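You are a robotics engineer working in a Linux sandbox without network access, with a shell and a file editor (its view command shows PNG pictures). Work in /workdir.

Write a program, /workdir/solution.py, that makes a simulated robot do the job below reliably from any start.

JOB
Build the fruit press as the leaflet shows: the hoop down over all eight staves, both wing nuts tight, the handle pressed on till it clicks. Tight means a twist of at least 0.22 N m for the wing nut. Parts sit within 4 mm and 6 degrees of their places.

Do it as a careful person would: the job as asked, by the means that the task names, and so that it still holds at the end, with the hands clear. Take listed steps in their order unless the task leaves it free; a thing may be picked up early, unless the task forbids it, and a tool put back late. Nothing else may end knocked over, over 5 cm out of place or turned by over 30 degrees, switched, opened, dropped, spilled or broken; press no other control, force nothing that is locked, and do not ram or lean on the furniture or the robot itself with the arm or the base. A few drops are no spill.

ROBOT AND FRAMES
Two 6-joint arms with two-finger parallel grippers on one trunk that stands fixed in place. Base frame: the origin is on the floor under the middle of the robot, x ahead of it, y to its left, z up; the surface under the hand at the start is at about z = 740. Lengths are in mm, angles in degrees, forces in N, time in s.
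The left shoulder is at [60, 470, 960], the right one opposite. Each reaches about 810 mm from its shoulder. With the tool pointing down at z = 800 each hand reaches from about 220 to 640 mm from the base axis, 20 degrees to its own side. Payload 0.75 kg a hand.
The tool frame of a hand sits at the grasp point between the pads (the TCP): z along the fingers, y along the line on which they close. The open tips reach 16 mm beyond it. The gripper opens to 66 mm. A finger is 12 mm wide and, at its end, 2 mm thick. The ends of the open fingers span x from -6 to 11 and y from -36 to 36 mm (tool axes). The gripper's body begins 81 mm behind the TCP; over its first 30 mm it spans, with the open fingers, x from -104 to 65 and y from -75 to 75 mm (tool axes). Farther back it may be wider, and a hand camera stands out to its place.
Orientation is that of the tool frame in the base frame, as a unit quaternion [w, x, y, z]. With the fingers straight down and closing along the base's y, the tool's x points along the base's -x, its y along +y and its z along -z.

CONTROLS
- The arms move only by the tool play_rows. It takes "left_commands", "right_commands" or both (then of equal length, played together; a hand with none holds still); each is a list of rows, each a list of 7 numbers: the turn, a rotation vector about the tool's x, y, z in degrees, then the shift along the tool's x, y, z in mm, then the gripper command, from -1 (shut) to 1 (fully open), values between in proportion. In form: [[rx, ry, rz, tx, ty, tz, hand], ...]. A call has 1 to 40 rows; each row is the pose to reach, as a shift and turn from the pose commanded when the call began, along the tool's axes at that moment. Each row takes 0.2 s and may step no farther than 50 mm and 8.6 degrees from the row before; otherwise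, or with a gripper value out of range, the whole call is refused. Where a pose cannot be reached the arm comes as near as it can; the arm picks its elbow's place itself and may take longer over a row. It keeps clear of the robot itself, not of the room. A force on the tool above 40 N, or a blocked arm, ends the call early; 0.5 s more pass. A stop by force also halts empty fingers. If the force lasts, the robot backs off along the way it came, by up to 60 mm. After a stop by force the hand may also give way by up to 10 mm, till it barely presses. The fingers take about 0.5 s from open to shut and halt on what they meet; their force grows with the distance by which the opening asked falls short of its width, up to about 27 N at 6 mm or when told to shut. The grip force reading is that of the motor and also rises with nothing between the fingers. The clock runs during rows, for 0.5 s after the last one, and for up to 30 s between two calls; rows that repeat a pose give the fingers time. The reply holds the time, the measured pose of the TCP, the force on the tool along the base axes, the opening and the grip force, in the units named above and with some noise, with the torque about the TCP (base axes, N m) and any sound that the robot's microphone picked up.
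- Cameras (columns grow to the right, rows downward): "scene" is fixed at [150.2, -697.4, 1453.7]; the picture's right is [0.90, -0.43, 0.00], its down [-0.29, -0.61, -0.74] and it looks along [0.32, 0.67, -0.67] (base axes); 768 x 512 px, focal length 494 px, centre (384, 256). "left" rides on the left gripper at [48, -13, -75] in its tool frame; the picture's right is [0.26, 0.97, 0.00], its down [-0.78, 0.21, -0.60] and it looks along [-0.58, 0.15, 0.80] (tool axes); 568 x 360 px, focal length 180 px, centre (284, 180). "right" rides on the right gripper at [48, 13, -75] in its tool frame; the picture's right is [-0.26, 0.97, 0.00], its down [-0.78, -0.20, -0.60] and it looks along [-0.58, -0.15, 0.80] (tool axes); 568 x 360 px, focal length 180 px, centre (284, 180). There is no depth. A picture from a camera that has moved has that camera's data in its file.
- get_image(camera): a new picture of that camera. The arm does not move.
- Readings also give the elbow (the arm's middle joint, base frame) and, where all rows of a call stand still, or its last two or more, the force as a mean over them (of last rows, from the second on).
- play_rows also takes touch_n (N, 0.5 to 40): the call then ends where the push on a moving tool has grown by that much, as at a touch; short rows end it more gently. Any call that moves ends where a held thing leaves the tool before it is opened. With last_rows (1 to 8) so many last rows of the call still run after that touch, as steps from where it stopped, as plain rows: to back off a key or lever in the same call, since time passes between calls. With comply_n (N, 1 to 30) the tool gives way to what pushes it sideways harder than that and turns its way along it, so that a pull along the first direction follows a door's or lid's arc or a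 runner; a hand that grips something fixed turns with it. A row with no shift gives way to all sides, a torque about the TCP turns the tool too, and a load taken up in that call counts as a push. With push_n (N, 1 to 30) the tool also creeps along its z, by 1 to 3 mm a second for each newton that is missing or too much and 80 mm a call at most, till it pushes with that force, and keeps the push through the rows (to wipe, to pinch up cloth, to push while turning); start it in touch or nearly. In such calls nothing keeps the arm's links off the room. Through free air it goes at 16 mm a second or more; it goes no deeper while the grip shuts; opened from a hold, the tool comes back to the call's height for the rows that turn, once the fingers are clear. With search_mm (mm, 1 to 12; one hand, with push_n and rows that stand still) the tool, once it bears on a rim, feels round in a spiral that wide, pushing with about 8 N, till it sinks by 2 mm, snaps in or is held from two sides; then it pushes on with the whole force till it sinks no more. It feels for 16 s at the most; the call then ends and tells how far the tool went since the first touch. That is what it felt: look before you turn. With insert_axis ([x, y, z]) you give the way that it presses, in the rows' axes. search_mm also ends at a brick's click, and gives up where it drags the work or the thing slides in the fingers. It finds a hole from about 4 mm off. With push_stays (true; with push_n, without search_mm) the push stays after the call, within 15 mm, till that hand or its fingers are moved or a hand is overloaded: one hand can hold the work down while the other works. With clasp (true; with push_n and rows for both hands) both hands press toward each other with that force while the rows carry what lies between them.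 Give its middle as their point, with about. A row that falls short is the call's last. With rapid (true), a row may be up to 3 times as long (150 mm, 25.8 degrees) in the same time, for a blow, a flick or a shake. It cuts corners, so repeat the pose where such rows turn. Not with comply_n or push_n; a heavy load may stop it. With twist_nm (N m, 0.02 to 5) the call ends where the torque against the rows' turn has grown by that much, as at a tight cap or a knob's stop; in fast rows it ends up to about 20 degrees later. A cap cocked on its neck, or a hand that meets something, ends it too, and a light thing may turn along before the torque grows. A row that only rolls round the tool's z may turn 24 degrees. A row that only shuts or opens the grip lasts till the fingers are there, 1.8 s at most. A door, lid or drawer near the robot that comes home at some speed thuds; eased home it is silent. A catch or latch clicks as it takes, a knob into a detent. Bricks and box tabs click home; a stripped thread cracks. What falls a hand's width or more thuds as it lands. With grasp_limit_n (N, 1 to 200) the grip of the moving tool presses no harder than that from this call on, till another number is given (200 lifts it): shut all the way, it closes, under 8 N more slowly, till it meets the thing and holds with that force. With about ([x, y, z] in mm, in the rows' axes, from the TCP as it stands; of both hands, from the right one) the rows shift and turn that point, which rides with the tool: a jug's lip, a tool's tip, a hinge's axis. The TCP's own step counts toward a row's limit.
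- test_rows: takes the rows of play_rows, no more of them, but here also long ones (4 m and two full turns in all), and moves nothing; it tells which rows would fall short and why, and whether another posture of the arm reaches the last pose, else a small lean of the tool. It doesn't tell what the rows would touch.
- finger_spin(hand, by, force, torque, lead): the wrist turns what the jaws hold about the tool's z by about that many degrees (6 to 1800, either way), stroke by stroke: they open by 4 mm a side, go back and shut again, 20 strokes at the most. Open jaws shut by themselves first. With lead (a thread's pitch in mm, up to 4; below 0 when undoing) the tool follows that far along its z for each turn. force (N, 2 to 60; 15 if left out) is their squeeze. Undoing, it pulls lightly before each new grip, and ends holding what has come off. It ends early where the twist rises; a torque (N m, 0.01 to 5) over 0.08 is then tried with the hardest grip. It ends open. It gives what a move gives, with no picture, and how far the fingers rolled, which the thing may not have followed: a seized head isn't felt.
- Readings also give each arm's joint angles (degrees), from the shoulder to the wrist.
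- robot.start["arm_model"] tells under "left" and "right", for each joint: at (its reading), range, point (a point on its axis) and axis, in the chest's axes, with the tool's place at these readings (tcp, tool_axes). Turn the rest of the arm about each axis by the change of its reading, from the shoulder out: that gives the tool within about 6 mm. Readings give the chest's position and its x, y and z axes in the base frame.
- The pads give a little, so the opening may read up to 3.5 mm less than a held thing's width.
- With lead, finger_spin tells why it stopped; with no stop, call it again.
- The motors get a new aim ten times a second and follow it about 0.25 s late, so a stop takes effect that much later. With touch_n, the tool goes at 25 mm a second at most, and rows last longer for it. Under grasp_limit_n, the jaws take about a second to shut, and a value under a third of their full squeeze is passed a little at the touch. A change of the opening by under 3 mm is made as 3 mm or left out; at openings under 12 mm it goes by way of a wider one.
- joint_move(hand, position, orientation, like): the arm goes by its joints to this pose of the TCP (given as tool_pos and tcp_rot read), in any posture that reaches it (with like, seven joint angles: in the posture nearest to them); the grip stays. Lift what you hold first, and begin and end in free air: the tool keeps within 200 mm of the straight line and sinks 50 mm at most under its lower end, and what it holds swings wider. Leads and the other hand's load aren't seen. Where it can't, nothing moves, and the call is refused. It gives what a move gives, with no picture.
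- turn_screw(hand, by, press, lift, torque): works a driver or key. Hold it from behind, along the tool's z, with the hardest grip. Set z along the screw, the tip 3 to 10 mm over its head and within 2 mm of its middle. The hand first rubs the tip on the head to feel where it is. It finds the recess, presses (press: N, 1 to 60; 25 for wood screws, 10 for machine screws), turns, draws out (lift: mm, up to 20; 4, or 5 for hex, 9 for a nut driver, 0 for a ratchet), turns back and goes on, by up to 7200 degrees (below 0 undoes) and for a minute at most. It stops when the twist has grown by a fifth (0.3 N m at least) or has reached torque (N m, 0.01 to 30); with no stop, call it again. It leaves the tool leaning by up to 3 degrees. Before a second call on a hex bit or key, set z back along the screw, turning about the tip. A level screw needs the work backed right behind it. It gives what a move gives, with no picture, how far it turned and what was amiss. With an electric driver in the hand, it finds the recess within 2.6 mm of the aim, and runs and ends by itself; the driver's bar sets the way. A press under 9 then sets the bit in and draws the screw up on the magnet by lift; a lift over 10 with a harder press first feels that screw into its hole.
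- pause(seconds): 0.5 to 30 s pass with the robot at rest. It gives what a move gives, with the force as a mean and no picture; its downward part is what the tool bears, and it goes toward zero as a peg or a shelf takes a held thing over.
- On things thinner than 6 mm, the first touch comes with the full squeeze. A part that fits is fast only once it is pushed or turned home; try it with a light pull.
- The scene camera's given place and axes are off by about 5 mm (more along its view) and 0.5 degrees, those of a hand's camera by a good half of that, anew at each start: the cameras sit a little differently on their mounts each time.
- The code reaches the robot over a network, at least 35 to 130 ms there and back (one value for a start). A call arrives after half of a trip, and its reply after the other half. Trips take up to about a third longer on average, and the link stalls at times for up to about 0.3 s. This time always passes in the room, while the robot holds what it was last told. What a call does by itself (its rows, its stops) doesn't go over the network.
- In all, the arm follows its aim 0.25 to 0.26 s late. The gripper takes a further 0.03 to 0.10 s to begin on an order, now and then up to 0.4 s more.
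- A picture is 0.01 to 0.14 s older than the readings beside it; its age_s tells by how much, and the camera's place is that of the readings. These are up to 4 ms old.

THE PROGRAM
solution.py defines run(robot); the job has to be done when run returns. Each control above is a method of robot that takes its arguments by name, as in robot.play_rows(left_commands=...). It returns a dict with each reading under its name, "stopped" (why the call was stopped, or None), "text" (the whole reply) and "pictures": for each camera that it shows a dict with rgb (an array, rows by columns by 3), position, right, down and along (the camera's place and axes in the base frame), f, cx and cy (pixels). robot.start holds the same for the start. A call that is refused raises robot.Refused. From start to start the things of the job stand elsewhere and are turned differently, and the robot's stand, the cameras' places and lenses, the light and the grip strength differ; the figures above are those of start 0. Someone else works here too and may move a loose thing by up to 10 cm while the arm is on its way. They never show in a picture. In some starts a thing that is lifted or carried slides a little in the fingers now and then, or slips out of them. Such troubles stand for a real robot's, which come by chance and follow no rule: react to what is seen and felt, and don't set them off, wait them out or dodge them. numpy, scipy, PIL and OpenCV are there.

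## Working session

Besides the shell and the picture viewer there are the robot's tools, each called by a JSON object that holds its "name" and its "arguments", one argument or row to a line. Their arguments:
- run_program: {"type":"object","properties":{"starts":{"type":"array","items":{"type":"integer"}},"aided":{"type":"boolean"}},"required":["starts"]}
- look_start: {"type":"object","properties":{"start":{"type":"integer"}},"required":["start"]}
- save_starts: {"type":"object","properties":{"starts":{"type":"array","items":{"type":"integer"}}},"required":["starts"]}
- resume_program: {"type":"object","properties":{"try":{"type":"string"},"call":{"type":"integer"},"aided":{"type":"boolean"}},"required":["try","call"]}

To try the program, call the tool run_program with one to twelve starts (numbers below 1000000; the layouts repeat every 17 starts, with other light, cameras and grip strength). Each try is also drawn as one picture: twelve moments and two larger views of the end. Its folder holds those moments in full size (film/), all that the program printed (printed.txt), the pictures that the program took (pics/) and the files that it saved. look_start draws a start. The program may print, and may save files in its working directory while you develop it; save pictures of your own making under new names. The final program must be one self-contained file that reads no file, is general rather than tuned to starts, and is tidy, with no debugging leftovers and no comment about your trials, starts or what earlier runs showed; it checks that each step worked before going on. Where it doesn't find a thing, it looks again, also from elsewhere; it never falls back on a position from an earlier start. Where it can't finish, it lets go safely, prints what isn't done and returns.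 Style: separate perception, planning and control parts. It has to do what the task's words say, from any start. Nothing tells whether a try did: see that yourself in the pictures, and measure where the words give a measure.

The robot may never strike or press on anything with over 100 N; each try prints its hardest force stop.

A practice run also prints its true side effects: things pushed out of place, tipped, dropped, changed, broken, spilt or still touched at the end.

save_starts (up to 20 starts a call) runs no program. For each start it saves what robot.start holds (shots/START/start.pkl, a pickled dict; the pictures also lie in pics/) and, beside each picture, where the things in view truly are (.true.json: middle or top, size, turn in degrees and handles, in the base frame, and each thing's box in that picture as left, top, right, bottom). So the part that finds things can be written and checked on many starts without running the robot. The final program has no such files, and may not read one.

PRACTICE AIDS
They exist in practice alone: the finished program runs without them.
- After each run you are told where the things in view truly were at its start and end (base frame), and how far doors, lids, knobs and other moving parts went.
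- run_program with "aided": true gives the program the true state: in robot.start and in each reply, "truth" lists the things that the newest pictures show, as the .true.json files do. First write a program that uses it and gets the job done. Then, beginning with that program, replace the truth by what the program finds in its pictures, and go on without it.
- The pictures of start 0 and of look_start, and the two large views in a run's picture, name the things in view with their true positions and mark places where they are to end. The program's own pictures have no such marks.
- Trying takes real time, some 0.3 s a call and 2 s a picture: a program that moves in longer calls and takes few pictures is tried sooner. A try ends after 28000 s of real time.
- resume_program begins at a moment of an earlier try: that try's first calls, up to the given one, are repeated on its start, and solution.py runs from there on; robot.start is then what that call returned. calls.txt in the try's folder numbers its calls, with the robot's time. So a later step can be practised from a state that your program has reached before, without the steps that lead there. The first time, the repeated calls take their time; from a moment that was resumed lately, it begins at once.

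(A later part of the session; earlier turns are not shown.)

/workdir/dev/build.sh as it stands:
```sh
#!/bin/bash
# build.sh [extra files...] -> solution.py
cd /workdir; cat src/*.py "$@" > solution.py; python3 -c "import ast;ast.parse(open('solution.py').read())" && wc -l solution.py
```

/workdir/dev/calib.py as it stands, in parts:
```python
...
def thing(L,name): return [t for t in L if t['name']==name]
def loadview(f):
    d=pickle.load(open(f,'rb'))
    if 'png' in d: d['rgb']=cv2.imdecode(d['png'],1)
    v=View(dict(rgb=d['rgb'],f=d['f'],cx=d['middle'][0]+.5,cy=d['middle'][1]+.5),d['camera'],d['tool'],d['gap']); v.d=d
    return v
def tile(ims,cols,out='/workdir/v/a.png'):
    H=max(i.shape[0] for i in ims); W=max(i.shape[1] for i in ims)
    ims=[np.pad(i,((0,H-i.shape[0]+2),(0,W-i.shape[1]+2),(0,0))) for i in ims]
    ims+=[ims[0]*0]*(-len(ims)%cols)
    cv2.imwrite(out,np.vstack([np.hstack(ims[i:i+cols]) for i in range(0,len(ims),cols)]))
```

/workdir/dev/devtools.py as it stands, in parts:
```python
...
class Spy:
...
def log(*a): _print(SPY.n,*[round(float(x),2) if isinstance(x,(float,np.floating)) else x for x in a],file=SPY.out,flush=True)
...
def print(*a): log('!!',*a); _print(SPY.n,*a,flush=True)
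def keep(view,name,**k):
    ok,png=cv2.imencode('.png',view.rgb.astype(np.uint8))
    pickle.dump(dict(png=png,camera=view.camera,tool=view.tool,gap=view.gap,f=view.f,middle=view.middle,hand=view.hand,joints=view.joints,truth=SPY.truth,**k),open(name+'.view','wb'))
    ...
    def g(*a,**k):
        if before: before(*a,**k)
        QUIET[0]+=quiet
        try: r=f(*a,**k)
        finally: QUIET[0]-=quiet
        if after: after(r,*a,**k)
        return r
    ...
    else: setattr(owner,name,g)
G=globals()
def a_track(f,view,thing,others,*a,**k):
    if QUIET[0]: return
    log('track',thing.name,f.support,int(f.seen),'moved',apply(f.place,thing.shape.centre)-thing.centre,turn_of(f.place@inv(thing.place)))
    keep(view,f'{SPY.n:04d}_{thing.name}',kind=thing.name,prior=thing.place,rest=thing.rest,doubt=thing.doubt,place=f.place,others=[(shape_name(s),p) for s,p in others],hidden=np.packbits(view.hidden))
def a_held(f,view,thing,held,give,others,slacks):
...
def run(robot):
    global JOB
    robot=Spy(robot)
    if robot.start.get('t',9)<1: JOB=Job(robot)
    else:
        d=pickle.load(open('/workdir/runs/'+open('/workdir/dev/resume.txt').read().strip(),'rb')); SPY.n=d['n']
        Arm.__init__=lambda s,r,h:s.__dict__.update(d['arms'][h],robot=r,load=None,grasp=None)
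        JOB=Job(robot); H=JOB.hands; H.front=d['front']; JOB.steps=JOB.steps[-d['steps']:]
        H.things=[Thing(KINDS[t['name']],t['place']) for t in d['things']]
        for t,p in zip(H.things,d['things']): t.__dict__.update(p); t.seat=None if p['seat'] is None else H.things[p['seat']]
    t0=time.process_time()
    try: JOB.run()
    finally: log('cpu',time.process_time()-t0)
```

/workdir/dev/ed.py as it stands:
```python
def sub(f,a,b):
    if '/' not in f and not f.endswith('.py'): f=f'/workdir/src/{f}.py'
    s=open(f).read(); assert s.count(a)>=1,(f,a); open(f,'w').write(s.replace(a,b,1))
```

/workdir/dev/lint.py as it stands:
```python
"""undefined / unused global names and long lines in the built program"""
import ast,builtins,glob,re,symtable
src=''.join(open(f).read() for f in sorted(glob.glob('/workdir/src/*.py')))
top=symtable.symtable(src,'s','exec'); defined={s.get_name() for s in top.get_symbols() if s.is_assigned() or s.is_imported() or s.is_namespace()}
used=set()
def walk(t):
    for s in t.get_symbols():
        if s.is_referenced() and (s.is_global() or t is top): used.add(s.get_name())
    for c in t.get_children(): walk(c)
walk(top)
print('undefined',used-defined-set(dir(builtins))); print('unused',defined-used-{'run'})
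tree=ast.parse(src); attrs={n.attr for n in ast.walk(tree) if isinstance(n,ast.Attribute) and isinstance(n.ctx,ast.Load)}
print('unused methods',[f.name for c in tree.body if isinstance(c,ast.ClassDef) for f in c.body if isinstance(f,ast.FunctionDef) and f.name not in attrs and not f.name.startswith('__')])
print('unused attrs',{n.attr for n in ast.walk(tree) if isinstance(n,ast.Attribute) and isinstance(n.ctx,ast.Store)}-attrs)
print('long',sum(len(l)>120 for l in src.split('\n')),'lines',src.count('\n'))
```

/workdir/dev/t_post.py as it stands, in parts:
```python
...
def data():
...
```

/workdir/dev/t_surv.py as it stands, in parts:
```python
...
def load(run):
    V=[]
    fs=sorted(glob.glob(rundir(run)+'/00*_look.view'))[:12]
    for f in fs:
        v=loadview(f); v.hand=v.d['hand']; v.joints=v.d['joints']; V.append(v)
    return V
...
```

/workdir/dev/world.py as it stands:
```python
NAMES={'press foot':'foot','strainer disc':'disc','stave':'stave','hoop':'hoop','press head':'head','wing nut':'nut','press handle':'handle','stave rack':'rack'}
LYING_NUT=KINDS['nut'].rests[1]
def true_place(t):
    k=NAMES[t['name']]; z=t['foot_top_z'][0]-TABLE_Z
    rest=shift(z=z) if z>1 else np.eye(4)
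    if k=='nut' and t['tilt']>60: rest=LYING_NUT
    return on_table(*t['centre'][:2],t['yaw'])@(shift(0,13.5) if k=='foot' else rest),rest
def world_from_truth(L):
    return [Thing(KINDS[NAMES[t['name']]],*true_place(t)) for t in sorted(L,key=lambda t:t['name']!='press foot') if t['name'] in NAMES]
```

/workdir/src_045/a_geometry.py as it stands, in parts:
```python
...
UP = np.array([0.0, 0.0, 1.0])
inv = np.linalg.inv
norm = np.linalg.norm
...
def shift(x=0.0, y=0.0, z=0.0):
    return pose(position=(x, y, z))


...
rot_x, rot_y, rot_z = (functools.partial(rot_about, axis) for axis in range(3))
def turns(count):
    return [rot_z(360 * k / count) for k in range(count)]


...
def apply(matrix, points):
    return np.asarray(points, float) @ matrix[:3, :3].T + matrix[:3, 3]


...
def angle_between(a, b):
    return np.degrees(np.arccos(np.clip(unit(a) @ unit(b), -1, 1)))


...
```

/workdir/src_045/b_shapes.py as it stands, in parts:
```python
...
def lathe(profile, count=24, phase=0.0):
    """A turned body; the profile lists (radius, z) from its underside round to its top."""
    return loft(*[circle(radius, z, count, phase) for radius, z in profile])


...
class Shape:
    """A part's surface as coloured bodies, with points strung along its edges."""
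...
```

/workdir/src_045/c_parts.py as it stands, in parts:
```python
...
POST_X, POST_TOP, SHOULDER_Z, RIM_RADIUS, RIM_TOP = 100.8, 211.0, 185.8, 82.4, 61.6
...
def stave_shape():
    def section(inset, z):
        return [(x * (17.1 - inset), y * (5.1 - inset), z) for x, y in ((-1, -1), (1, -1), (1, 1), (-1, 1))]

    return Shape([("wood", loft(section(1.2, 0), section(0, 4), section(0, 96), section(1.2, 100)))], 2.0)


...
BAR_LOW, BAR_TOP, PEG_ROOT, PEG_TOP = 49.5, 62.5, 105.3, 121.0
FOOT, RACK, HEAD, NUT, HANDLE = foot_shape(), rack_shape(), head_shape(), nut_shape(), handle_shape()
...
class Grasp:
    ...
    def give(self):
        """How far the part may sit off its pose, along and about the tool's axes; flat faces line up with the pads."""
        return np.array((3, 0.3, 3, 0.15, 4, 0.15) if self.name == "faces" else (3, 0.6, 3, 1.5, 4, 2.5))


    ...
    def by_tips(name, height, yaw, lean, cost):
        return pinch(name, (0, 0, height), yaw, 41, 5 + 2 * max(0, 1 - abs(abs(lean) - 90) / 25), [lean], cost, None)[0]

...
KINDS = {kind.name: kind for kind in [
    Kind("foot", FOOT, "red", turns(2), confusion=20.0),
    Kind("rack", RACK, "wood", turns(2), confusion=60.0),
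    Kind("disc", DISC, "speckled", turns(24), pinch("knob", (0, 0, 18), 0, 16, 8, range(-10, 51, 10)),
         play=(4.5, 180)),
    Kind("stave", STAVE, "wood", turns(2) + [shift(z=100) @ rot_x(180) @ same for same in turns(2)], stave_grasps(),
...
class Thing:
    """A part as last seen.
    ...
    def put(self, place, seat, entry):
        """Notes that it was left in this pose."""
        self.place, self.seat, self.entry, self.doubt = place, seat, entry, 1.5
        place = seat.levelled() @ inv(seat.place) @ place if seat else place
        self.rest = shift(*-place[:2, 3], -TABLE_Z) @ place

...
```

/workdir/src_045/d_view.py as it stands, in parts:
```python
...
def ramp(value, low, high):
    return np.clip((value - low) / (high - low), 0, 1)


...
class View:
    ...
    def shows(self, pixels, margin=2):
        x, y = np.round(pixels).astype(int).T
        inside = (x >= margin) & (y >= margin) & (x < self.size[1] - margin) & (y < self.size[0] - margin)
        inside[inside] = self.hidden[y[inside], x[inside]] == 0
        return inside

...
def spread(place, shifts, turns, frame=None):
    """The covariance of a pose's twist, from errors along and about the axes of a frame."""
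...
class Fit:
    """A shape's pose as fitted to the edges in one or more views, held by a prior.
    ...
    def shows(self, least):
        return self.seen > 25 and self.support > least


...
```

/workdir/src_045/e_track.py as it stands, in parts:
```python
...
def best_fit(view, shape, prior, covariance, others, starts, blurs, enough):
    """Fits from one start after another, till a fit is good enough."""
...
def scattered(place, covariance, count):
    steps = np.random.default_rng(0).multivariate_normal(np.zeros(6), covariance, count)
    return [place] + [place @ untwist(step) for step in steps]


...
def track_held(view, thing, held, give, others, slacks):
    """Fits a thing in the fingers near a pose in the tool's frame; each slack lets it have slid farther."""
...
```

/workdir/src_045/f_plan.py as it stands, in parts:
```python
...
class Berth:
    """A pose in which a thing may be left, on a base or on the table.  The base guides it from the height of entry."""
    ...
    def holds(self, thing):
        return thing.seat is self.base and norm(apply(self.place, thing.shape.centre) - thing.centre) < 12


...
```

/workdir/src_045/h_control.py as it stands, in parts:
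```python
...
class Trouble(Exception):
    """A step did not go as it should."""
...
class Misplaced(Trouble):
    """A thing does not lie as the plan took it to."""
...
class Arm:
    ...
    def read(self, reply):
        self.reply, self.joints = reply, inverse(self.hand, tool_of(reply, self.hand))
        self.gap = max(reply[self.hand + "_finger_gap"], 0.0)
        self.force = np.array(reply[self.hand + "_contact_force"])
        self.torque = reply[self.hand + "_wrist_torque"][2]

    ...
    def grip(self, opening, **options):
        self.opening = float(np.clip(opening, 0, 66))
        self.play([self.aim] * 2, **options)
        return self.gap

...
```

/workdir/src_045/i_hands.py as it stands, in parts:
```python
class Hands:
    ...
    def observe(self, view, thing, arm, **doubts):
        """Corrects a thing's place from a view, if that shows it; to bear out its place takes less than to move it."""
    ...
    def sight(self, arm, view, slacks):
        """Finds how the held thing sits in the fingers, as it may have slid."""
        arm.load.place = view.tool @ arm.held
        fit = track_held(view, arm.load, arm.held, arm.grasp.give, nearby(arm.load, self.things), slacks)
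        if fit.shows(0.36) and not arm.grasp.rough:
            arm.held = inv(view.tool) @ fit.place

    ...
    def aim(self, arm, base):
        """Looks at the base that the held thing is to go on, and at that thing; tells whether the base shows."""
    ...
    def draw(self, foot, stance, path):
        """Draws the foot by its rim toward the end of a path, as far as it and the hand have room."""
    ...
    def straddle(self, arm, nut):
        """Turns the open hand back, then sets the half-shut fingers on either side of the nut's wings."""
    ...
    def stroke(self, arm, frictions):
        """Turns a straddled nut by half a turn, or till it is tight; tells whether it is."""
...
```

View /workdir/v/a.png

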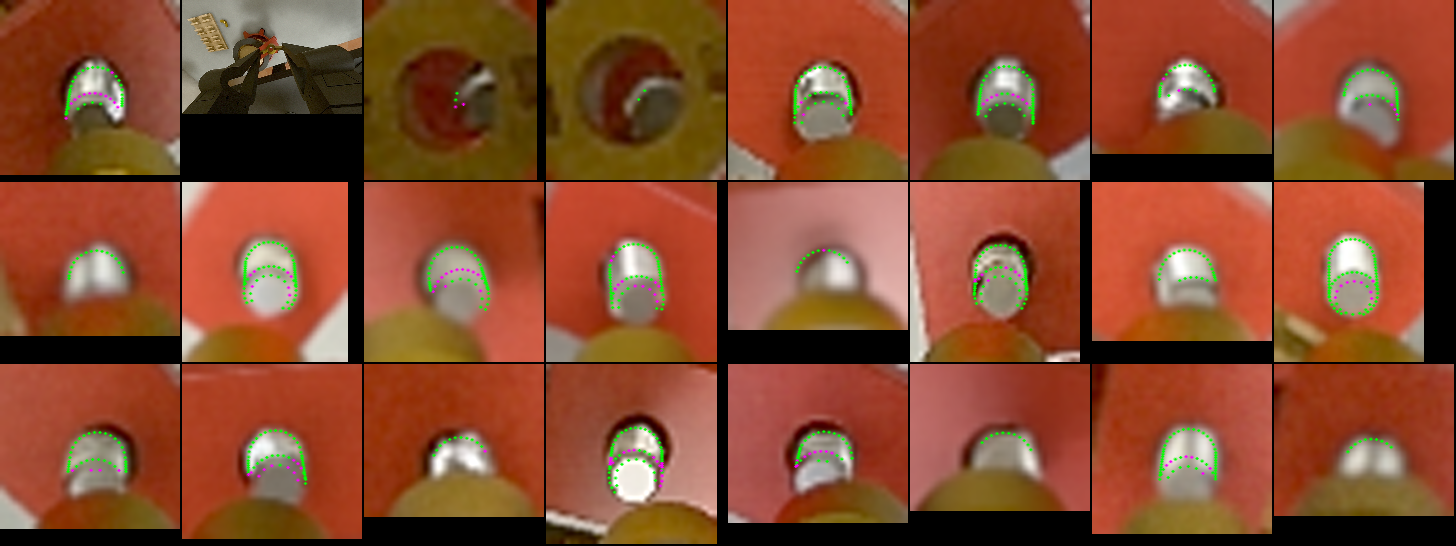

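```bash
cd /workdir/dev && cat > t_post3.py <<'E'
from t_post import *
D=[x for x in data() if x[4][2]>=966 and x[5]<3]
S=Shape([('grey',lathe([(3.9,BAR_TOP),(3.9,73.7),(3,74.7)],16))],1.0)
R=[]; prev=None
for d,n,f,c,tc,tilt,post,tool in D:
    v=loadview(f); Q=v.d; v.hidden=np.unpackbits(Q['hidden'])[:v.hidden.size].reshape(v.size)
    v.cues['grey']=1-v.cues['red']
    hp=Q['place']; x=min((POST_X,-POST_X),key=lambda x:norm(apply(hp,(x,0,70))-c)); prior=hp@shift(x)
    err=lambda p:((((c-apply(p,(0,0,70)))-(tc-post))*(1,1,0))@tool[:3,:3])[:2]
    if tc[2]>978:
        fit=Fit([v],S,prior,spread(prior,(1.5,1.5,0.5),0.01),(),None,(2.0,1.4,0.9))
        prev=(d,n,fit.place,inv(prior)@fit.place,fit.support,fit.seen)
    elif prev and prev[0]==d and n-prev[1]<8:
        R.append((prev[4],prev[5],*err(prior),*err(prev[2]),*err(prior@prev[3])))
A=np.array(R)
for name,B in (('all',A),('seen>10',A[(A[:,1]>10)&(A[:,0]>.45)])):
    print(name,len(B),'mean',B[:,2:].mean(0).round(2),'sd',B[:,2:].std(0).round(2),[(norm(B[:,k:k+2],axis=1)>1.5).sum() for k in (2,4,6)],[(norm(B[:,k:k+2],axis=1)>2).sum() for k in (2,4,6)])
E
time python3 t_post3.py
```

```text
all 58 mean [0.13 0.03 0.08 0.26 0.08 0.09] sd [1.09 1.02 0.77 0.71 0.74 0.59] [np.int64(18), np.int64(11), np.int64(6)] [np.int64(10), np.int64(3), np.int64(1)]
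seen>10 35 mean [0.07 0.1  0.26 0.12 0.2  0.02] sd [0.86 0.95 0.67 0.63 0.69 0.38] [np.int64(9), np.int64(4), np.int64(2)] [np.int64(4), np.int64(3), np.int64(1)]
real	0m3.184s
user	0m2.980s
sys	0m0.179s
```

```bash
cd /workdir/runs && grep -n "!!" 045_start77/log.txt | cut -c1-160; n=$(grep "!!" 045_start77/log.txt | head -1 | awk '{print $1}'); awk -v n=$n '$1>=n-22 && $1<=n+2' 045_start77/log.txt | grep -v "track" | cut -c1-200; grep -h -B0 "left the\|slip" 04[1-5]_start*/log.txt | cut -c1-140 | head -40
```

```text
21:30 !! Trying again: the nut lies otherwise than it seemed.
47:49 !! Trying again: stopped in row 4 (left hand): the held thing left the tool; the commanded pose is now the measured one.
59:98 !! Stopped, because the nut is nowhere to be seen. Not done: laying out the nuts, drawing the foot near, the strainer disc, the staves, the hoop, the head
27 find foot 12 (array([516.4, -64.5, 845.5]), 84, 0, [([495.0, -51.0, 845.0], -94.0, 0)])
27 errors {'left': array([-0.9,  0.1, -0.1,  2.3,  1.4,  0.6,  0.9,  4.8,  2.7,  0.5, -0.5, -0.3]), 'right': array([-0.3,  0.2, -0.4,  2.9, -1.3, -2.8, -0.9, -4.8,  1.9,  2.6, -0.6, -0.7])}
27 find foot 12 (array([508.6, -49.3, 845.5]), 86, 0, [([495.0, -51.0, 845.0], -94.0, 0)])
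27 errors {'left': array([-0.9,  0.1, -0.1,  2.3,  1.4,  0.5,  0.9,  4.8,  2.9,  0.5, -0.5, -0.3]), 'right': array([-0.3,  0.3, -0.4,  2.9, -1.3, -2.8, -0.9, -4.8,  2.1,  2.6, -0.6, -0.7])}
27 find rack 12 (array([523. , 162.8, 795.8]), 90, 0, [([525.0, 160.0, 753.0], -90.0, 0)])
27 find head 12 (array([ 631.5, -308.2,  800.5]), 155, 0, [([628.0, -310.0, 800.0], -25.0, 0)])
27 find hoop 12 (array([ 395. , -436.6,  749. ]), 3, 0, [([389.0, -432.0, 749.0], -134.0, 0)])
27 find handle 12 (array([569.6, 272.3, 751.5]), 105, 0, [([570.0, 267.0, 751.0], 104.0, 0)])
27 find nut 12 (array([308.1,  58.7, 749. ]), 162, 90, [([310.0, 56.0, 749.0], 160.0, 90)])
27 find nut 12 (array([ 344.6, -134.4,  749. ]), 86, 90, [([344.0, -135.0, 749.0], 90.0, 90)])
27 find disc 12 (array([ 342. , -232.4,  753. ]), 8, 0, [([344.0, -240.0, 753.0], -87.0, 0)])
27 ===== STEP lay_out_nuts
27 checkpoint
27 checkpoint
27 == GRASP nut left rolled -45 41 cost 6.4 open 48 [308.1  58.7 749. ]
30 !! Trying again: the nut lies otherwise than it seemed.
32   step to [324.  126.6 815. ] miss [ 1.3 -1.1 -0.3] F [ 2.9 -2.7 -3.7] gap 48.1
32 checkpoint
32 == GRASP nut left tips -45 41 cost 2.32 open 57 [308.4  59.8 749.4]
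862    # play_rows ['stopped in row 4 (left hand): the held thing left the tool; the commanded pose is now the measured one'] {}
--
1024    # play_rows ['stopped in row 3 (right hand): the held thing left the tool; the commanded pose is now the measured one'] {}
--
943    # play_rows ['stopped in row 9 (right hand): the held thing left the tool; the commanded pose is now the measured one'] {}
--
997    # play_rows ['stopped in row 4 (right hand): the held thing left the tool; the commanded pose is now the measured one'] {}
--
985    # play_rows ['stopped in row 4 (right hand): the held thing left the tool; the commanded pose is now the measured one'] {}
--
1000    # play_rows ['stopped in row 4 (left hand): the held thing left the tool; the commanded pose is now the measured one'] {}
--
1163    # play_rows ['stopped in row 4 (right hand): the held thing left the tool; the commanded pose is now the measured one'] {}
--
291    # play_rows ['stopped in row 2 (left hand): the held thing left the tool; the commanded pose is now the measured one'] {}
--
938    # play_rows ['stopped in row 4 (right hand): the held thing left the tool; the commanded pose is now the measured one'] {}
--
1090    # play_rows ['stopped in row 3 (left hand): the held thing left the tool; the commanded pose is now the measured one'] {}
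--
906    # play_rows ['stopped in row 4 (left hand): the held thing left the tool; the commanded pose is now the measured one'] {}
--
989    # play_rows ['stopped in row 10 (right hand): the held thing left the tool; the commanded pose is now the measured one'] {}
--
1141    # play_rows ['stopped in row 4 (right hand): the held thing left the tool; the commanded pose is now the measured one'] {}
--
75    # play_rows ['stopped in row 4 (left hand): the held thing left the tool; the commanded pose is now the measured one'] {}
75 !! Trying again: stopped in row 4 (left hand): the held thing left the tool; the commanded pose is now the measured one.
76    # play_rows ['stopped in row 1 (left hand): the held thing left the tool; the commanded pose is now the measured one'] {}
76 !! Trying again: stopped in row 1 (left hand): the held thing left the tool; the commanded pose is now the measured one.
--
778    # play_rows ['stopped in row 4 (left hand): the held thing left the tool; the commanded pose is now the measured one'] {}
--
974    # play_rows ['stopped in row 4 (right hand): the held thing left the tool; the commanded pose is now the measured one'] {}
--
885    # play_rows ['stopped in row 9 (right hand): the held thing left the tool; the commanded pose is now the measured one'] {}
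--
949    # play_rows ['stopped in row 8 (right hand): the held thing left the tool; the commanded pose is now the measured one'] {}
--
1000    # play_rows ['stopped in row 9 (right hand): the held thing left the tool; the commanded pose is now the measured one'] {}
```

```bash
cd /workdir/runs && awk '$1>=40 && $1<=60' 045_start77/log.txt | grep -v "track" | cut -c1-200; python3 - <<'E'
import pickle,glob
print(pickle.load(open(sorted(glob.glob('/workdir/runs/045_start77/ckpt_*.pkl'))[0],'rb'))['front'])
import re
for f in sorted(glob.glob('/workdir/runs/04[1-5]_start*/log.txt')):
    L=open(f).read().split('\n'); g=None
    for i,l in enumerate(L):
        if '== GRASP' in l: g=l
        if '# play_rows' in l and 'left the tool' in l: print(f.split('/')[3],' '.join(g.split()[3:7]),'|',l.split()[0],[x for x in L[i-3:i] if 'step to' in x or 'held' in x][-1:][0][:60] if any('step to' in x or 'held' in x for x in L[i-3:i]) else '')
E
```

```text
40   step to [308.5  60.  745.8] miss [-0.8  0.8 -0.2] F [-2.1  2.9  2.3] gap 57.2
41   step to [308.5  60.  745.8] miss [-0.2 -1.5  0.2] F [-3.2  2.9  2.1] gap 56.9
42   step to [308.5  60.  745.8] miss [-0.3 -0.8  0. ] F [ 3.2 -3.  -4.2] gap 56.9
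44   grip 0 40.6
45   step to [304.9  49.7 757.3] miss [ 0.7 -0.6 -0.5] F [ 2.5 -2.7 -4.5] gap 40.6
46   step to [304.9  49.7 767.3] miss [ 0.6  0.3 -0.4] F [ 3.5 -3.3 -4.4] gap 40.6
47   step to [304.9  49.7 779.3] miss [ 0.9  0.5 -0.3] F [ 2.4 -2.8 -4. ] gap 40.6
47 == LEAVE None cost 1.72 open 65 [410. 390. 740.]
48 held nut 0.74 113 slack 1 lips moved [-0.1  0.6 -0.4] [-0.1 -0.1  0.4] at [310.9  59.8 779.9] [([313.0, 56.0, 779.0], 159.0, 90)]
49    # play_rows ['heard: thud', 'stopped in row 4 (left hand): the held thing left the tool; the commanded pose is now the measured one'] {'heard': 'thud'}
49 !! Trying again: stopped in row 4 (left hand): the held thing left the tool; the commanded pose is now the measured one.
51   step to [302.5  80.1 929.4] miss [ 1.9 -1.9  8.7] F [ 3.9 -4.4 -0.7] gap 0.0
54   grip 66 65.8
262.0
041_start17 nut left tips 0 | 862 
041_start17 nut right tips 0 | 1024 
041_start18 nut right tips 0 | 943 940   step to [396.  -92.8 949.5] miss [ 0.1  0.4 -0.6] F [3
041_start18 nut right tips 0 | 997 
041_start20 nut right tips 0 | 985 
041_start21 nut left tips 0 | 1000 
041_start21 nut right tips 0 | 1163 
041_start22 foot left rim -10 | 291 
041_start25 nut right tips 0 | 938 
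041_start25 nut left tips 0 | 1090 
041_start29 nut left tips 0 | 906 
041_start29 nut right tips 0 | 989 986   step to [ 366.5 -135.2  954.2] miss [0.2 0.  0.3] F [5
041_start31 nut right tips 0 | 1141 
041_start32 nut left tips 0 | 75 72   step to [320.6  26.3 750.7] miss [ 0.7 -0.6 -0.1] F [ 3
041_start32 nut left tips 0 | 76 75 !! Trying again: stopped in row 4 (left hand): the held t
041_start33 nut left tips 0 | 778 
041_start33 nut right tips 0 | 974 
042_start37 nut right tips 0 | 885 882   step to [ 387.1 -113.6  954.8] miss [-1.3  0.3  1.4] F
042_start37 nut right tips 0 | 949 946   step to [ 386.8 -114.   951.8] miss [-0.1 -0.5  0.4] F
042_start37 nut right tips 0 | 1000 997   step to [ 387.  -114.2  949.7] miss [-0.2 -0.1  0. ] F
042_start37 nut right tips 0 | 1051 
042_start39 nut right tips 0 | 1322 
042_start42 nut left tips 0 | 913 912 held nut 0.74 116 slack 1 lips moved [0.1 0.4 2.4] [-1.6
042_start42 nut left tips 0 | 914 913 !! Trying again: stopped in row 5 (left hand): the held 
042_start44 hoop right wall 0 | 631 630 held hoop 0.64 351 slack 1 lips moved [-2.   4.3 24.3] [
042_start44 nut left tips 0 | 883 
042_start44 nut right tips 0 | 1043 
042_start46 nut right tips 0 | 1020 
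042_start47 nut left tips 0 | 869 
042_start47 nut right tips 0 | 1083 
042_start49 foot left rim 20 | 436 433   step to [444.5 -16.5 793.6] miss [ 0.3 -0.1 -0.4] F [-
042_start50 nut left tips 0 | 891 
043_start51 nut right tips 0 | 835 
043_start51 nut left tips -65 | 858 857 held nut 0.74 113 slack 1 lips moved [-0.6  0.5 -0.1] [-
043_start51 nut left tips 0 | 1092 
043_start52 nut left tips 0 | 1029 
043_start53 nut right tips 0 | 763 760   step to [ 365.6 -143.2  950.8] miss [ 0.2 -0.8  0.1] F
043_start53 nut right tips 0 | 822 
043_start55 nut right tips 0 | 874 
043_start58 nut left tips 0 | 1071 
043_start59 nut right tips 0 | 915 
043_start59 nut left tips 0 | 1061 
043_start60 nut left tips 0 | 981 
043_start62 nut right tips -5 | 929 
043_start65 nut right rolled 75 | 117 116   step to [ 520.8 -241.6  768.1] miss [1.5 1.1 0.6] F [ 
043_start65 nut right rolled 75 | 118 117 !! Trying again: stopped in row 1 (right hand): the held
043_start65 nut right rolled 75 | 179 178 held nut 0.75 91 slack 1 lips moved [-1.3 -0.4 -0.5] [-0
043_start65 nut right tips 0 | 970 
043_start65 nut left tips 0 | 1121 
043_start66 nut right tips 0 | 881 878   step to [ 399.5 -150.   956.8] miss [-0.3 -0.2  0.1] F
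043_start66 nut right tips 0 | 930 927   step to [ 399.7 -150.   954.8] miss [ 0.2 -0.2  1.8] F
043_start66 nut right tips 0 | 1018 
043_start66 nut left tips 0 | 1214 
045_start68 nut right tips 0 | 838 
045_start68 nut left tips 0 | 1028 
045_start68 nut left tips 0 | 1036 
045_start69 nut right tips 0 | 844 
045_start69 nut left tips 0 | 1025 
045_start70 nut right tips 0 | 917 
045_start72 nut left tips 0 | 1139 
045_start73 nut right tips 0 | 1000 
045_start73 handle left hub -30 | 1259 1258 held handle 0.73 109 slack 1 lips moved [-0.1 -1.  -0.4
045_start74 head right along 10 | 741 740 held head 0.78 494 slack 1 lips moved [-0.8  0.5  0.5] [
045_start74 nut right tips 0 | 984 981   step to [ 364.4 -155.3  951.3] miss [ 0.8 -1.8 -0.9] F
045_start74 nut right tips 0 | 1064 
045_start76 nut right tips 0 | 849 846   step to [ 414.2 -110.9  952.9] miss [-1.2 -1.4  1.6] F
045_start76 nut right tips 0 | 888 885   step to [ 413.6 -110.5  952.2] miss [-0.5  0.5  0.7] F
045_start76 nut left tips 0 | 1143 
045_start77 nut left tips -45 | 49 48 held nut 0.74 113 slack 1 lips moved [-0.1  0.6 -0.4] [-0
045_start78 nut right tips 0 | 923 
045_start79 nut right tips 0 | 897 
```

```bash
cd /workdir/dev && cat > e_tmp.py <<'E'
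from ed import sub
sub('c_parts','by_tips("rolled", 16,','by_tips("rolled", 13,')
sub('c_parts','''STAVE = stave_shape()
''','''STAVE, STUD = stave_shape(), Shape([("bare", lathe([(3.9, -7.2), (3.9, 4), (3, 5)], 16))], 1.0)
''')
sub('d_view','''        return {"red": ramp(redness, 0.16, 0.28),
''','''        return {"red": ramp(redness, 0.16, 0.28),
                "bare": ramp(redness, 0.28, 0.16),
''')
sub('e_track','''def sits_alike(''','''def track_mark(view, mark, place):
    """How far a small mark lies to the side of its place; nothing where too little of it shows."""
    fit = Fit([view], mark, place, spread(place, (1.5, 1.5, 0.5), 0.01), blurs=(2.0, 1.4, 0.9))
    return (inv(place) @ fit.place)[:2, 3] * (fit.seen > 5 and fit.support > 0.3)


def sits_alike(''')
sub('f_plan','''    """A pose in which a thing may be left, on a base or on the table.  The base guides it from the height of entry."""

    def __init__(self, base, local, entry=0.0, cost=0.0):
        self.base, self.local, self.entry, self.cost = base, local, entry, cost
        self.lift = max(30.0, entry + 20)
''','''    """A pose in which a thing may be left, on a base or on the table.

    The base guides it from the height of entry.  A mark is a shape at the berth that tells more exactly where it is.
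    """

    def __init__(self, base, local, entry=0.0, cost=0.0, mark=None):
        self.base, self.local, self.entry, self.cost, self.mark = base, local, entry, cost, mark
        self.lift = max(36.0 if mark else 30.0, entry + 20)
''')
sub('i_hands','''    def aim(self, arm, base):
        """Looks at the base that the held thing is to go on, and at that thing; tells whether the base shows."""
''','''    def aim(self, arm, berth, slacks=(0.12, 1)):
        """Looks at the base that the held thing is to go on, and at that thing; tells whether the base shows."""
''')
sub('i_hands','''        shown = base is None or self.observe(rest, base, arm)
        self.sight(arm, view, (0.12, 1))
''','''        shown = berth.base is None or self.observe(rest, berth.base, arm)
        if shown and berth.mark:
            berth.local = berth.local @ shift(*track_mark(rest, berth.mark, berth.place))
        self.sight(arm, view, slacks)
''')
sub('i_hands','shown |= self.aim(arm, berth.base)','shown |= self.aim(arm, berth)')
sub('i_hands','''            raise Trouble(f"the {berth.base.name} is not where it was")''','''            raise Misplaced(f"the {berth.base.name} is not where it was")''')
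sub('i_hands','''        self.aim(arm, berth.base)
        misses = apply(arm.tool @ arm.held, lips) - apply(berth.place, lips)
        return misses[:, 2].max() < max(0.55 * berth.entry, 3.2) and norm(misses[:, :2], axis=1).max() < 5
''','''        self.aim(arm, berth, (0.12, 1, 3))
        place = arm.tool @ arm.held
        misses, tilt = apply(place, lips) - apply(berth.place, lips), angle_between(place[:3, 2], berth.place[:3, 2])
        return misses[:, 2].max() < max(0.55 * berth.entry, 3.2) and norm(misses[:, :2], axis=1).max() < 5 and tilt < 14
''')
sub('i_hands','''                raise Trouble(f"the {thing.name} is not where it was")''','''                raise Misplaced(f"the {thing.name} is not where it was")''')
sub('i_hands','''            thing.doubt = 8.0
            arm.release''','''            thing.doubt, thing.lost = 8.0, arm.gap < 3 and not thing.seat
            arm.release''')
sub('i_hands','''        for _ in range(10):
            _, start, end = plan_transfer''','''        for _ in range(14):
            _, start, end = plan_transfer''')
sub('i_hands','if not (thing.lost or isinstance(trouble, Misplaced)):','if not isinstance(trouble, Misplaced):')
sub('i_hands','''        for _ in range(24):
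            self.straddle(arm, nut)
            if self.stroke(arm, frictions):
                break
        else:
            raise Trouble("the nut does not come tight")
''','''        for _ in range(20):
            self.straddle(arm, nut)
            if self.stroke(arm, frictions):
                break
        else:
            arm.grip(66)
            nut.put(nut.place, head, POST_TOP - SHOULDER_Z + BAR_LOW - BAR_TOP)
            nut.spins = True
            raise Trouble("the nut has not taken the thread")
''')
sub('c_parts','''        self.seat, self.entry, self.berths, self.lost, self.fast = None, 0.0, [], False, False
''','''        self.seat, self.entry, self.berths = None, 0.0, []
        self.lost = self.fast = self.spins = False
''')
sub('c_parts','''    berths are those between which it was last carried.
''','''    berths are those between which it was last carried.
    A nut is fast once it is tight, and spins where it sits on a post without having taken the thread.
''')
sub('c_parts','''        self.place, self.seat, self.entry, self.doubt = place, seat, entry, 1.5
''','''        self.place, self.seat, self.entry, self.doubt, self.spins = place, seat, entry, 1.5, False
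''')
sub('j_job','''            post = [Berth(head, shift(x, 0, POST_TOP - SHOULDER_Z + BAR_LOW - 5) @ same, 5) for same in turns(18)]
''','''            post = [Berth(head, shift(x, 0, STUD_TOP - 5) @ same, 5, mark=STUD) for same in turns(18)]
''')
sub('i_hands','POST_TOP - SHOULDER_Z + BAR_LOW - BAR_TOP','STUD_TOP - BAR_TOP')
sub('c_parts','''BAR_LOW, BAR_TOP, PEG_ROOT, PEG_TOP = 49.5, 62.5, 105.3, 121.0
''','''BAR_LOW, BAR_TOP, STUD_TOP, PEG_ROOT, PEG_TOP = 49.5, 62.5, 74.7, 105.3, 121.0
''')
sub('j_job','''            if not post[0].holds(nut):
''','''            if nut.spins or not post[0].holds(nut):
''')
E
python3 e_tmp.py && ./build.sh dev/devtools.py 2>&1 || (cd .. && dev/build.sh dev/devtools.py); cd /workdir/dev; python3 lint.py; cat > t_h3.py <<'E'
from calib import *
for r,n in (('045_start71','0794'),):
    v=loadview(f'/workdir/runs/{r}/{n}_held_nut.view'); D=v.d
    t=Thing(KINDS['nut'],D['prior']); held=inv(v.tool)@D['prior']
    for sl in ((0.12,1),(0.12,1,3)):
        f=track_held(v,t,held,KINDS['nut'].grasps[0].give,[(KINDS[k].shape,p) for k,p in D['others']],sl)
        print(sl,f.support,angle_between(f.place[:3,2],UP),f.place[:3,3]-D['prior'][:3,3])
E
python3 t_h3.py; cat ../src/e_where.py
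```

```text
2485 solution.py
undefined set()
unused set()
unused methods []
unused attrs set()
long 0 lines 2393
(0.12, 1) 0.4558229345720288 0.40547240861553324 [ 0.26 -0.09  0.05]
(0.12, 1, 3) 0.4558229345720288 0.40547240861553324 [ 0.26 -0.09  0.05]


MAP_STEP = 2.0
MAP = np.stack(np.meshgrid(np.arange(140, 820, MAP_STEP), np.arange(-760, 760, MAP_STEP), indexing="ij"), -1)


def overview(views, colour, height, known):
    """How much the views agree on a colour at each spot of a level slice; known things are left out."""
    spots = np.concatenate([MAP, np.full((*MAP.shape[:2], 1), TABLE_Z + height)], -1).astype(np.float32)
    total, weights = 0.0, 0.0
    for view in views:
        local = apply(inv(view.camera), spots)
        pixels = view.middle + view.f * local[..., :2] / np.maximum(local[..., 2:], 1.0)
        open_part = np.pad(1 - (view.hidden | view.covered(known, 3))[1:-1, 1:-1], 1)
        weight = sample(open_part, pixels) * (local[..., 2] > 20) * (view.f ** 2 / (local ** 2).sum(-1)) ** 1.5
        total, weights = total + weight * (2 * sample(view.cues[colour], pixels) - 1), weights + weight
    return (total / (weights + 0.004)).astype(np.float32)


def table_front(views):
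    """How far ahead of the robot the table begins."""
    beyond = np.maximum.reduce([overview(views, colour, 0, ()) for colour in ("red", "wood", "black")])
    profile = np.median(beyond[:100, np.abs(MAP[0, :, 1]) < 350], axis=1)
    return MAP[np.argmax(profile[:-6] - profile[6:]) + 3, 0, 0]


def outline_from_above(kind, place):
    """A template of a part's patch of colour as seen from above, with a border, and the patch's height."""
    shape, half = kind.shape, int(kind.shape.radius / MAP_STEP) + 8
    mine = shape.triangles[[kind.colour not in shape.colours or shape.colours[tint] == kind.colour
                            for tint in shape.triangle_tint]]
    corners = apply(place, shape.vertices)[mine] - (*apply(place, shape.centre)[:2], 0)
    mask = np.zeros((2 * half + 1,) * 2, np.uint8)
    for triangle in np.round((corners[..., 1::-1] / MAP_STEP + half) * 16).astype(np.int32):
        cv2.fillConvexPoly(mask, triangle, 1, shift=4)
    border = cv2.dilate(mask, np.ones((13, 13), np.uint8)) - cv2.dilate(mask, np.ones((3, 3), np.uint8))
    areas = np.abs(np.cross(corners[:, 1] - corners[:, 0], corners[:, 2] - corners[:, 0])[:, 2])
    template = (mask / mask.sum() - border / border.sum()) / 2
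    return template.astype(np.float32), np.average(corners[..., 2].mean(1), weights=areas)


def guesses(kind, rest, views, known, count):
    """The likeliest spots for a part that rests so, each with a score and its likeliest poses.

    On a large part all views agree, so what only some of them show counts against it.
    """
    repeats = sum((rest @ same @ inv(rest))[2, 2] > 0.99 for same in kind.symmetry)
    yaws = np.arange(0, 360 / repeats, 15 if kind.shape.radius < 40 else 7.5)
    templates = [outline_from_above(kind, rot_z(yaw) @ rest) for yaw in yaws]
    evidence = overview(views, kind.colour, templates[0][1], known)
    evidence -= 0.5 * (1 - evidence ** 2) * (kind.shape.radius > 50)
    scores = np.array([cv2.filter2D(evidence, -1, template) for template, _ in templates])
    best = scores.max(0)
    for _ in range(count):
        score, apart = best.max(), norm(MAP - MAP[np.unravel_index(best.argmax(), best.shape)], axis=-1)
        spots, near = MAP[apart < 0.4 * kind.shape.radius], scores[:, apart < 0.4 * kind.shape.radius]
        yield score, [on_table(*spots[near[k].argmax()], yaws[k]) @ shift(*-apply(rest, kind.shape.centre)[:2]) @ rest
                      for k in np.argsort(-near.max(1))]
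        best[apart < kind.shape.radius] = -1
        if best.max() < score - 0.2:
            return


def clearest(views, thing, things, count):
    """The views that show most of a thing."""
    def pixels(view):
        distance = norm(thing.centre - view.camera[:3, 3])
        before = [(item.shape, item.place) for item in things
                  if item is not thing and norm(item.centre - view.camera[:3, 3]) < distance]
        mask = view.mask(thing.shape, thing.place)
        return np.count_nonzero(mask > (view.hidden | view.covered(before, 0))) if mask.any() else 0

    areas = np.array([pixels(view) for view in views])
    return [views[k] for k in np.argsort(-areas)[:count] if areas[k] > max(40, 0.25 * areas.max())]


def confirm(thing, views, things, **doubts):
    """Fits a guessed thing to the views that show it best, and tells how well its edges agree with them."""
    fits = [track(view, thing, nearby(thing, things), **doubts) for view in clearest(views, thing, things, 3)]
    if not any(fit.seen for fit in fits):
        return 0.0
    thing.place = max(fits, key=lambda fit: fit.support ** 3 * fit.seen).place
    thing.place = thing.levelled()
    return np.average([fit.support for fit in fits], weights=[fit.seen for fit in fits])


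def candidates(kind, views, things, **doubts):
    """Where a part of this kind may be, apart from the known things, each with its merit."""
    known = [(thing.shape, thing.place) for thing in things]
    for rest in kind.rests:
        for score, places in guesses(kind, rest, views, known, 5 if len(kind.rests) == 1 else 3):
            tried = []
            for place in places:
                if score > 0.25 and all(norm(turn_of(inv(place) @ earlier)) > kind.confusion for earlier in tried):
                    tried += [place @ same for same in kind.symmetry]
                    thing = Thing(kind, place, rest, max(4.0, kind.shape.radius / 10))
                    yield score, confirm(thing, views, things, **doubts), thing


def find(kind, views, things, **doubts):
    """The likeliest part of this kind that is not among the known things; None if the views show none."""
    found = [(score + support, thing) for score, support, thing in candidates(kind, views, things, **doubts)
             if support > 0.4 and score + support > 0.85
             and all(norm(thing.centre - item.centre) > 12 for item in things)]
    return max(found, key=lambda pair: pair[0])[1] if found else None


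def fit_errors(views, sightings, foot):
    """The errors of both arms' readings and the foot's pose, from the foot's poses in the tools' frames."""
    doubts = np.tile([0.7, 0.7, 0.7, 2.5, 2.0, 2.5, 4, 4, 4, 1.5, 1.5, 1.5], 2)

    def residuals(x):
        errors = dict(zip(HANDS, x[:24].reshape(2, 12)))
        misses = [twist(inv(true_tool(view.hand, view.joints, errors[view.hand])) @ on_table(*x[24:]) @ inv(seen))
                  for view, seen in zip(views, sightings)]
        return np.r_[(np.array(misses) / (1, 1, 1, 0.2, 0.2, 0.2)).ravel(), x[:24] / doubts]

    x = least_squares(residuals, np.r_[np.zeros(24), planar(foot)], loss="soft_l1", f_scale=2.0).x
    return dict(zip(HANDS, x[:24].reshape(2, 12))), on_table(*x[24:])


def calibrate(views, foot):
    """Finds the errors of the arms' readings from their views of the foot, and corrects the views; or gives None."""
    for doubt, shifts, turns in ((6.0, 5.0, 3.0), (2.0, 2.5, 1.0), (1.0, 1.5, 0.5)):
        foot.doubt = doubt
        fits = {view: track(view, foot, (), shifts, turns) for view in views}
        good = [view for view in views if fits[view].support > 0.5 and fits[view].seen > 150]
        if not good:
            return None
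        errors, foot.place = fit_errors(good, [inv(view.tool) @ fits[view].place for view in good], foot.place)
        for view in views:
            tool = true_tool(view.hand, view.joints, errors[view.hand])
            view.camera, view.tool = tool @ inv(view.tool) @ view.camera, tool
    return errors if all(sum(view.hand == hand for view in good) >= 3 for hand in HANDS) else None
```

```bash
cd /workdir/dev && cat > e_tmp.py <<'E'
from ed import sub
sub('e_track','''    prior, best = view.tool @ held, None
''','''    prior, pads, best = view.tool @ held, view.tool @ shift(3, 0, 8), None
''')
sub('e_track','give[3:], view.tool @ shift(3, 0, 8))','give[3:], pads)')
sub('e_track','''        starts = scattered(prior, covariance, int(5 * slack))
''','''        starts = scattered(prior, covariance, int(5 * slack))
        starts += [pads @ rot_y(angle) @ inv(pads) @ prior for angle in (-12, 12, -24, 24, -36, 36) if slack > 1]
''')
E
python3 e_tmp.py && ./build.sh dev/devtools.py; cat >> t_h3.py <<'E'
pads=v.tool@shift(3,0,8); give=KINDS['nut'].grasps[0].give
ims=[]
for a in (-36,-24,-12,12,24,36):
    for bl in ((7,4.5,2.8,1.6,.9),(2.8,1.6,.9)):
        f=Fit([v],KINDS['nut'].fitted,D['prior'],9*spread(D['prior'],give[:3],give[3:],pads),[],pads@rot_y(a)@inv(pads)@D['prior'],bl)
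        print(a,bl[0],round(f.support,2),round(angle_between(f.place[:3,2],UP),1),(f.place[:3,3]-D['prior'][:3,3]).round(1))
    ims.append(draw(v,[(NUT,f.place)],maxw=(400,400),pad=15))
tile(ims,3)
E
python3 t_h3.py
```

```text
2486 solution.py
(0.12, 1) 0.4558229345720288 0.40547240861553324 [ 0.26 -0.09  0.05]
(0.12, 1, 3) 0.4558229345720288 0.40547240861553324 [ 0.26 -0.09  0.05]
-36 7 0.49 4.5 [1.1 0.9 1.3]
-36 2.8 0.66 24.2 [-4.4  2.   3.7]
-24 7 0.5 6.0 [ 1.3  1.2 -2. ]
-24 2.8 0.66 24.2 [-4.4  2.   3.7]
-12 7 0.5 5.6 [ 1.2  1.1 -1. ]
-12 2.8 0.66 24.2 [-4.4  2.   3.7]
12 7 0.48 4.8 [1.1 0.9 0.9]
12 2.8 0.58 7.3 [ 2.1  1.2 -5.3]
24 7 0.48 5.3 [ 1.2  1.  -0.6]
24 2.8 0.57 7.9 [ 2.3  1.2 -5. ]
36 7 0.47 5.2 [1.  0.9 1.9]
36 2.8 0.39 21.6 [ 2.9 -3.4 -4.1]
```

View /workdir/v/a.png

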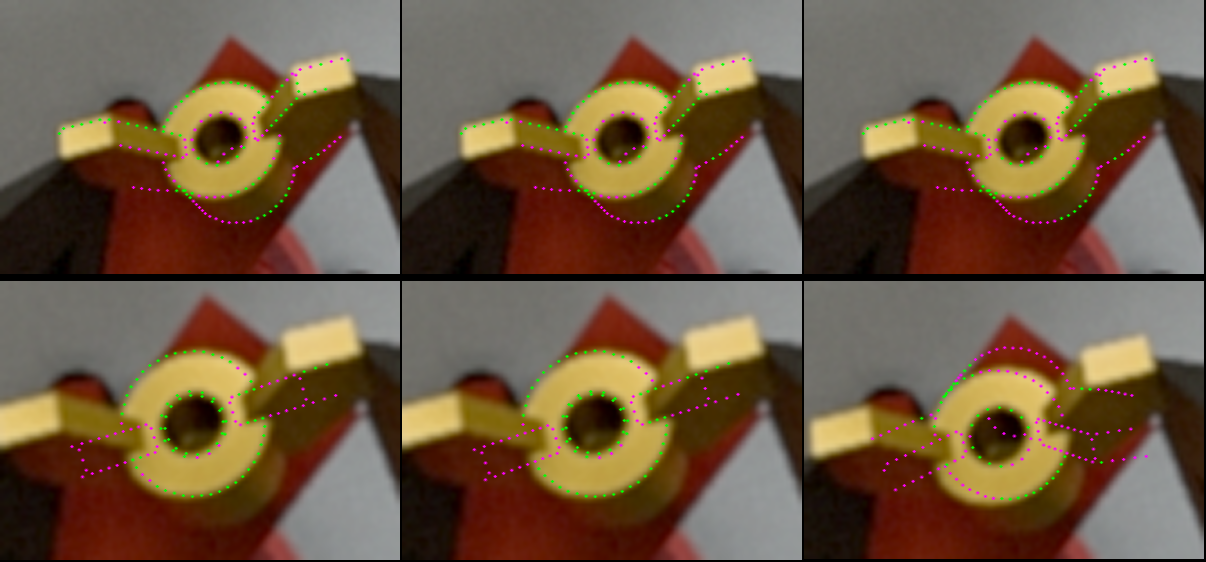

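```bash
cd /workdir/dev && cat > e_tmp.py <<'E'
from ed import sub
sub('e_track','''        starts = scattered(prior, covariance, int(5 * slack))
        starts += [pads @ rot_y(angle) @ inv(pads) @ prior for angle in (-12, 12, -24, 24, -36, 36) if slack > 1]
        fit = best_fit(view, thing.kind.fitted, prior, covariance, others, starts, blurs, 0.7)
''','''        searches = [(scattered(prior, covariance, int(5 * slack)), blurs), *[(pivoted, blurs[-3:])] * (slack > 1)]
        fit = max((best_fit(view, thing.kind.fitted, prior, covariance, others, *search, 0.7) for search in searches),
                  key=lambda fit: fit.support)
''')
sub('e_track','''view.tool @ shift(3, 0, 8), None
''','''view.tool @ shift(3, 0, 8), None
    pivoted = [pads @ rot_y(angle) @ inv(pads) @ prior for angle in (-15, 15, -30, 30)]
''')
E
python3 e_tmp.py && ./build.sh dev/devtools.py; python3 lint.py; python3 t_h3.py | head -2; ls ../runs/045_start71/ckpt* | tail -8; ls ../runs/045_start70/ckpt* ../runs/045_start75/ckpt* ../runs/045_start72/ckpt* | awk -F'[_.]' '$(NF-1)<170' | tr '\n' ' '
```

```text
2487 solution.py
undefined set()
unused set()
unused methods []
unused attrs set()
long 0 lines 2395
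(0.12, 1) 0.4558229345720288 0.40547240861553324 [ 0.26 -0.09  0.05]
(0.12, 1, 3) 0.6812024869008302 24.086037066023188 [-4.43  1.94  3.72]
../runs/045_start71/ckpt_526.pkl
../runs/045_start71/ckpt_562.pkl
../runs/045_start71/ckpt_599.pkl
../runs/045_start71/ckpt_61.pkl
../runs/045_start71/ckpt_684.pkl
../runs/045_start71/ckpt_725.pkl
../runs/045_start71/ckpt_800.pkl
../runs/045_start71/ckpt_94.pkl
../runs/045_start70/ckpt_101.pkl ../runs/045_start70/ckpt_118.pkl ../runs/045_start70/ckpt_123.pkl ../runs/045_start70/ckpt_130.pkl ../runs/045_start70/ckpt_147.pkl ../runs/045_start70/ckpt_165.pkl ../runs/045_start70/ckpt_27.pkl ../runs/045_start70/ckpt_62.pkl ../runs/045_start70/ckpt_97.pkl ../runs/045_start72/ckpt_111.pkl ../runs/045_start72/ckpt_142.pkl ../runs/045_start72/ckpt_27.pkl ../runs/045_start72/ckpt_44.pkl ../runs/045_start72/ckpt_49.pkl ../runs/045_start72/ckpt_79.pkl ../runs/045_start75/ckpt_128.pkl ../runs/045_start75/ckpt_27.pkl ../runs/045_start75/ckpt_62.pkl ../runs/045_start75/ckpt_79.pkl ../runs/045_start75/ckpt_97.pkl 
```

```bash
cd /workdir/dev && python3 - <<'E'
s=open('devtools.py').read()
s=s.replace("d=pickle.load(open('/workdir/runs/'+open('/workdir/dev/resume.txt').read().strip(),'rb')); SPY.n=d['n']","words=open('/workdir/dev/resume.txt').read().split(); d=pickle.load(open('/workdir/runs/'+words[0],'rb')); SPY.n=d['n']")
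s=s.replace("JOB.steps=JOB.steps[-d['steps']:]","JOB.steps=JOB.steps[-d['steps']:][:int((words+[99])[1])]")
s=s.replace("""    keep(view,f'{SPY.n:04d}_{thing.name}',""","""    if f.support>BEST.get((SPY.n,thing.name),-1): BEST[SPY.n,thing.name]=f.support
    else: return
    keep(view,f'{SPY.n:04d}_{thing.name}',""").replace("G=globals()","G=globals(); BEST={}\nwrapf(G,'track_mark',after=lambda r,*a:log('mark',r))")
open('devtools.py','w').write(s)
E
./build.sh dev/devtools.py; echo "045_start70/ckpt_101.pkl 1" > resume.txt
```

```text
2490 solution.py
```

{"name": "resume_program", "arguments": {
  "try": "045_start70",
  "call": 101,
  "aided": true
}}

```text
start 70: the program ran to its end; ended at 323 s after 95 calls; force stops 0; side effects: none; picture: runs/047_start70/film.png
truly, at the start (base frame, mm): press foot middle [441.0, -38.0, 845.0], turned -90.0 degrees; strainer disc middle [334.0, -345.0, 753.0], turned 85.0 degrees; stave middle [365.0, 203.0, 802.0], turned -92.0 degrees; stave middle [415.0, 202.0, 802.0], turned -92.0 degrees; stave middle [465.0, 201.0, 802.0], turned -92.0 degrees; stave middle [515.0, 199.0, 802.0], turned -92.0 degrees; stave middle [363.0, 134.0, 802.0], turned -92.0 degrees; stave middle [413.0, 132.0, 802.0], turned -92.0 degrees; stave middle [463.0, 131.0, 802.0], turned -92.0 degrees; stave middle [513.0, 129.0, 802.0], turned -92.0 degrees; hoop middle [404.0, -511.0, 749.0], turned -21.0 degrees; press head middle [610.0, -310.0, 800.0], turned 71.0 degrees; wing nut middle [534.0, 325.0, 749.0], turned 62.0 degrees; wing nut middle [303.0, -162.0, 749.0], turned -50.0 degrees; press handle middle [370.0, 284.0, 751.0], turned -111.0 degrees; stave rack middle [439.0, 166.0, 753.0], turned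 -92.0 degrees
truly, at the end (base frame, mm): press foot middle [441.0, -38.0, 845.0], turned -90.0 degrees; strainer disc middle [334.0, -345.0, 753.0], turned 85.0 degrees; stave middle [365.0, 203.0, 802.0], turned -92.0 degrees; stave middle [415.0, 202.0, 802.0], turned -92.0 degrees; stave middle [465.0, 201.0, 802.0], turned -92.0 degrees; stave middle [515.0, 199.0, 802.0], turned -92.0 degrees; stave middle [363.0, 134.0, 802.0], turned -92.0 degrees; stave middle [413.0, 132.0, 802.0], turned -92.0 degrees; stave middle [463.0, 131.0, 802.0], turned -92.0 degrees; stave middle [513.0, 129.0, 802.0], turned -92.0 degrees; hoop middle [404.0, -511.0, 749.0], turned -21.0 degrees; press head middle [610.0, -310.0, 800.0], turned 71.0 degrees; wing nut middle [392.0, 387.0, 751.0], turned -103.0 degrees; wing nut middle [471.0, -326.0, 751.0], turned 146.0 degrees; press handle middle [370.0, 284.0, 751.0], turned -111.0 degrees
149 Trying again: stopped in row 1 (right hand): the held thing left the tool; the commanded pose is now the measured one.
195 The press is built.
```

```bash
cd /workdir/dev && echo "045_start75/ckpt_62.pkl 1" > resume.txt; grep -E "==|!!|grip 0" $(ls -d ../runs/*_start70 | tail -1)/log.txt | cut -c1-150
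```

```text
101 ===== STEP lay_out_nuts
101 == GRASP nut left tips -5 41 cost 0.01 open 65 [382.1 387.6 751. ]
113   grip 0 40.7
116 == LEAVE None cost 0.08 open 65 [395. 390. 740.]
132 == LEFT nut [394.7 390.1 751. ] -104 [([392.0, 387.0, 751.0], -103.0, 0)] foot [([441.0, -38.0, 845.0], -90.0, 0)]
132 == GRASP nut right rolled 65 41 cost 4.2 open 48 [ 442.  -251.9  748.8]
144   grip 0 40.3
147 == LEAVE None cost 7.6 open 65 [ 455. -255.  740.]
149 !! Trying again: stopped in row 1 (right hand): the held thing left the tool; the commanded pose is now the measured one.
165 == GRASP nut right rolled -65 41 cost 5.18 open 48 [ 480.8 -255.2  749. ]
178   grip 0 40.3
181 == LEAVE None cost 7.96 open 65 [ 470. -330.  740.]
195 == LEFT nut [ 471.6 -326.   751. ] -34 [([471.0, -326.0, 751.0], 146.0, 0)] foot [([441.0, -38.0, 845.0], -90.0, 0)]
195 !! The press is built.
```

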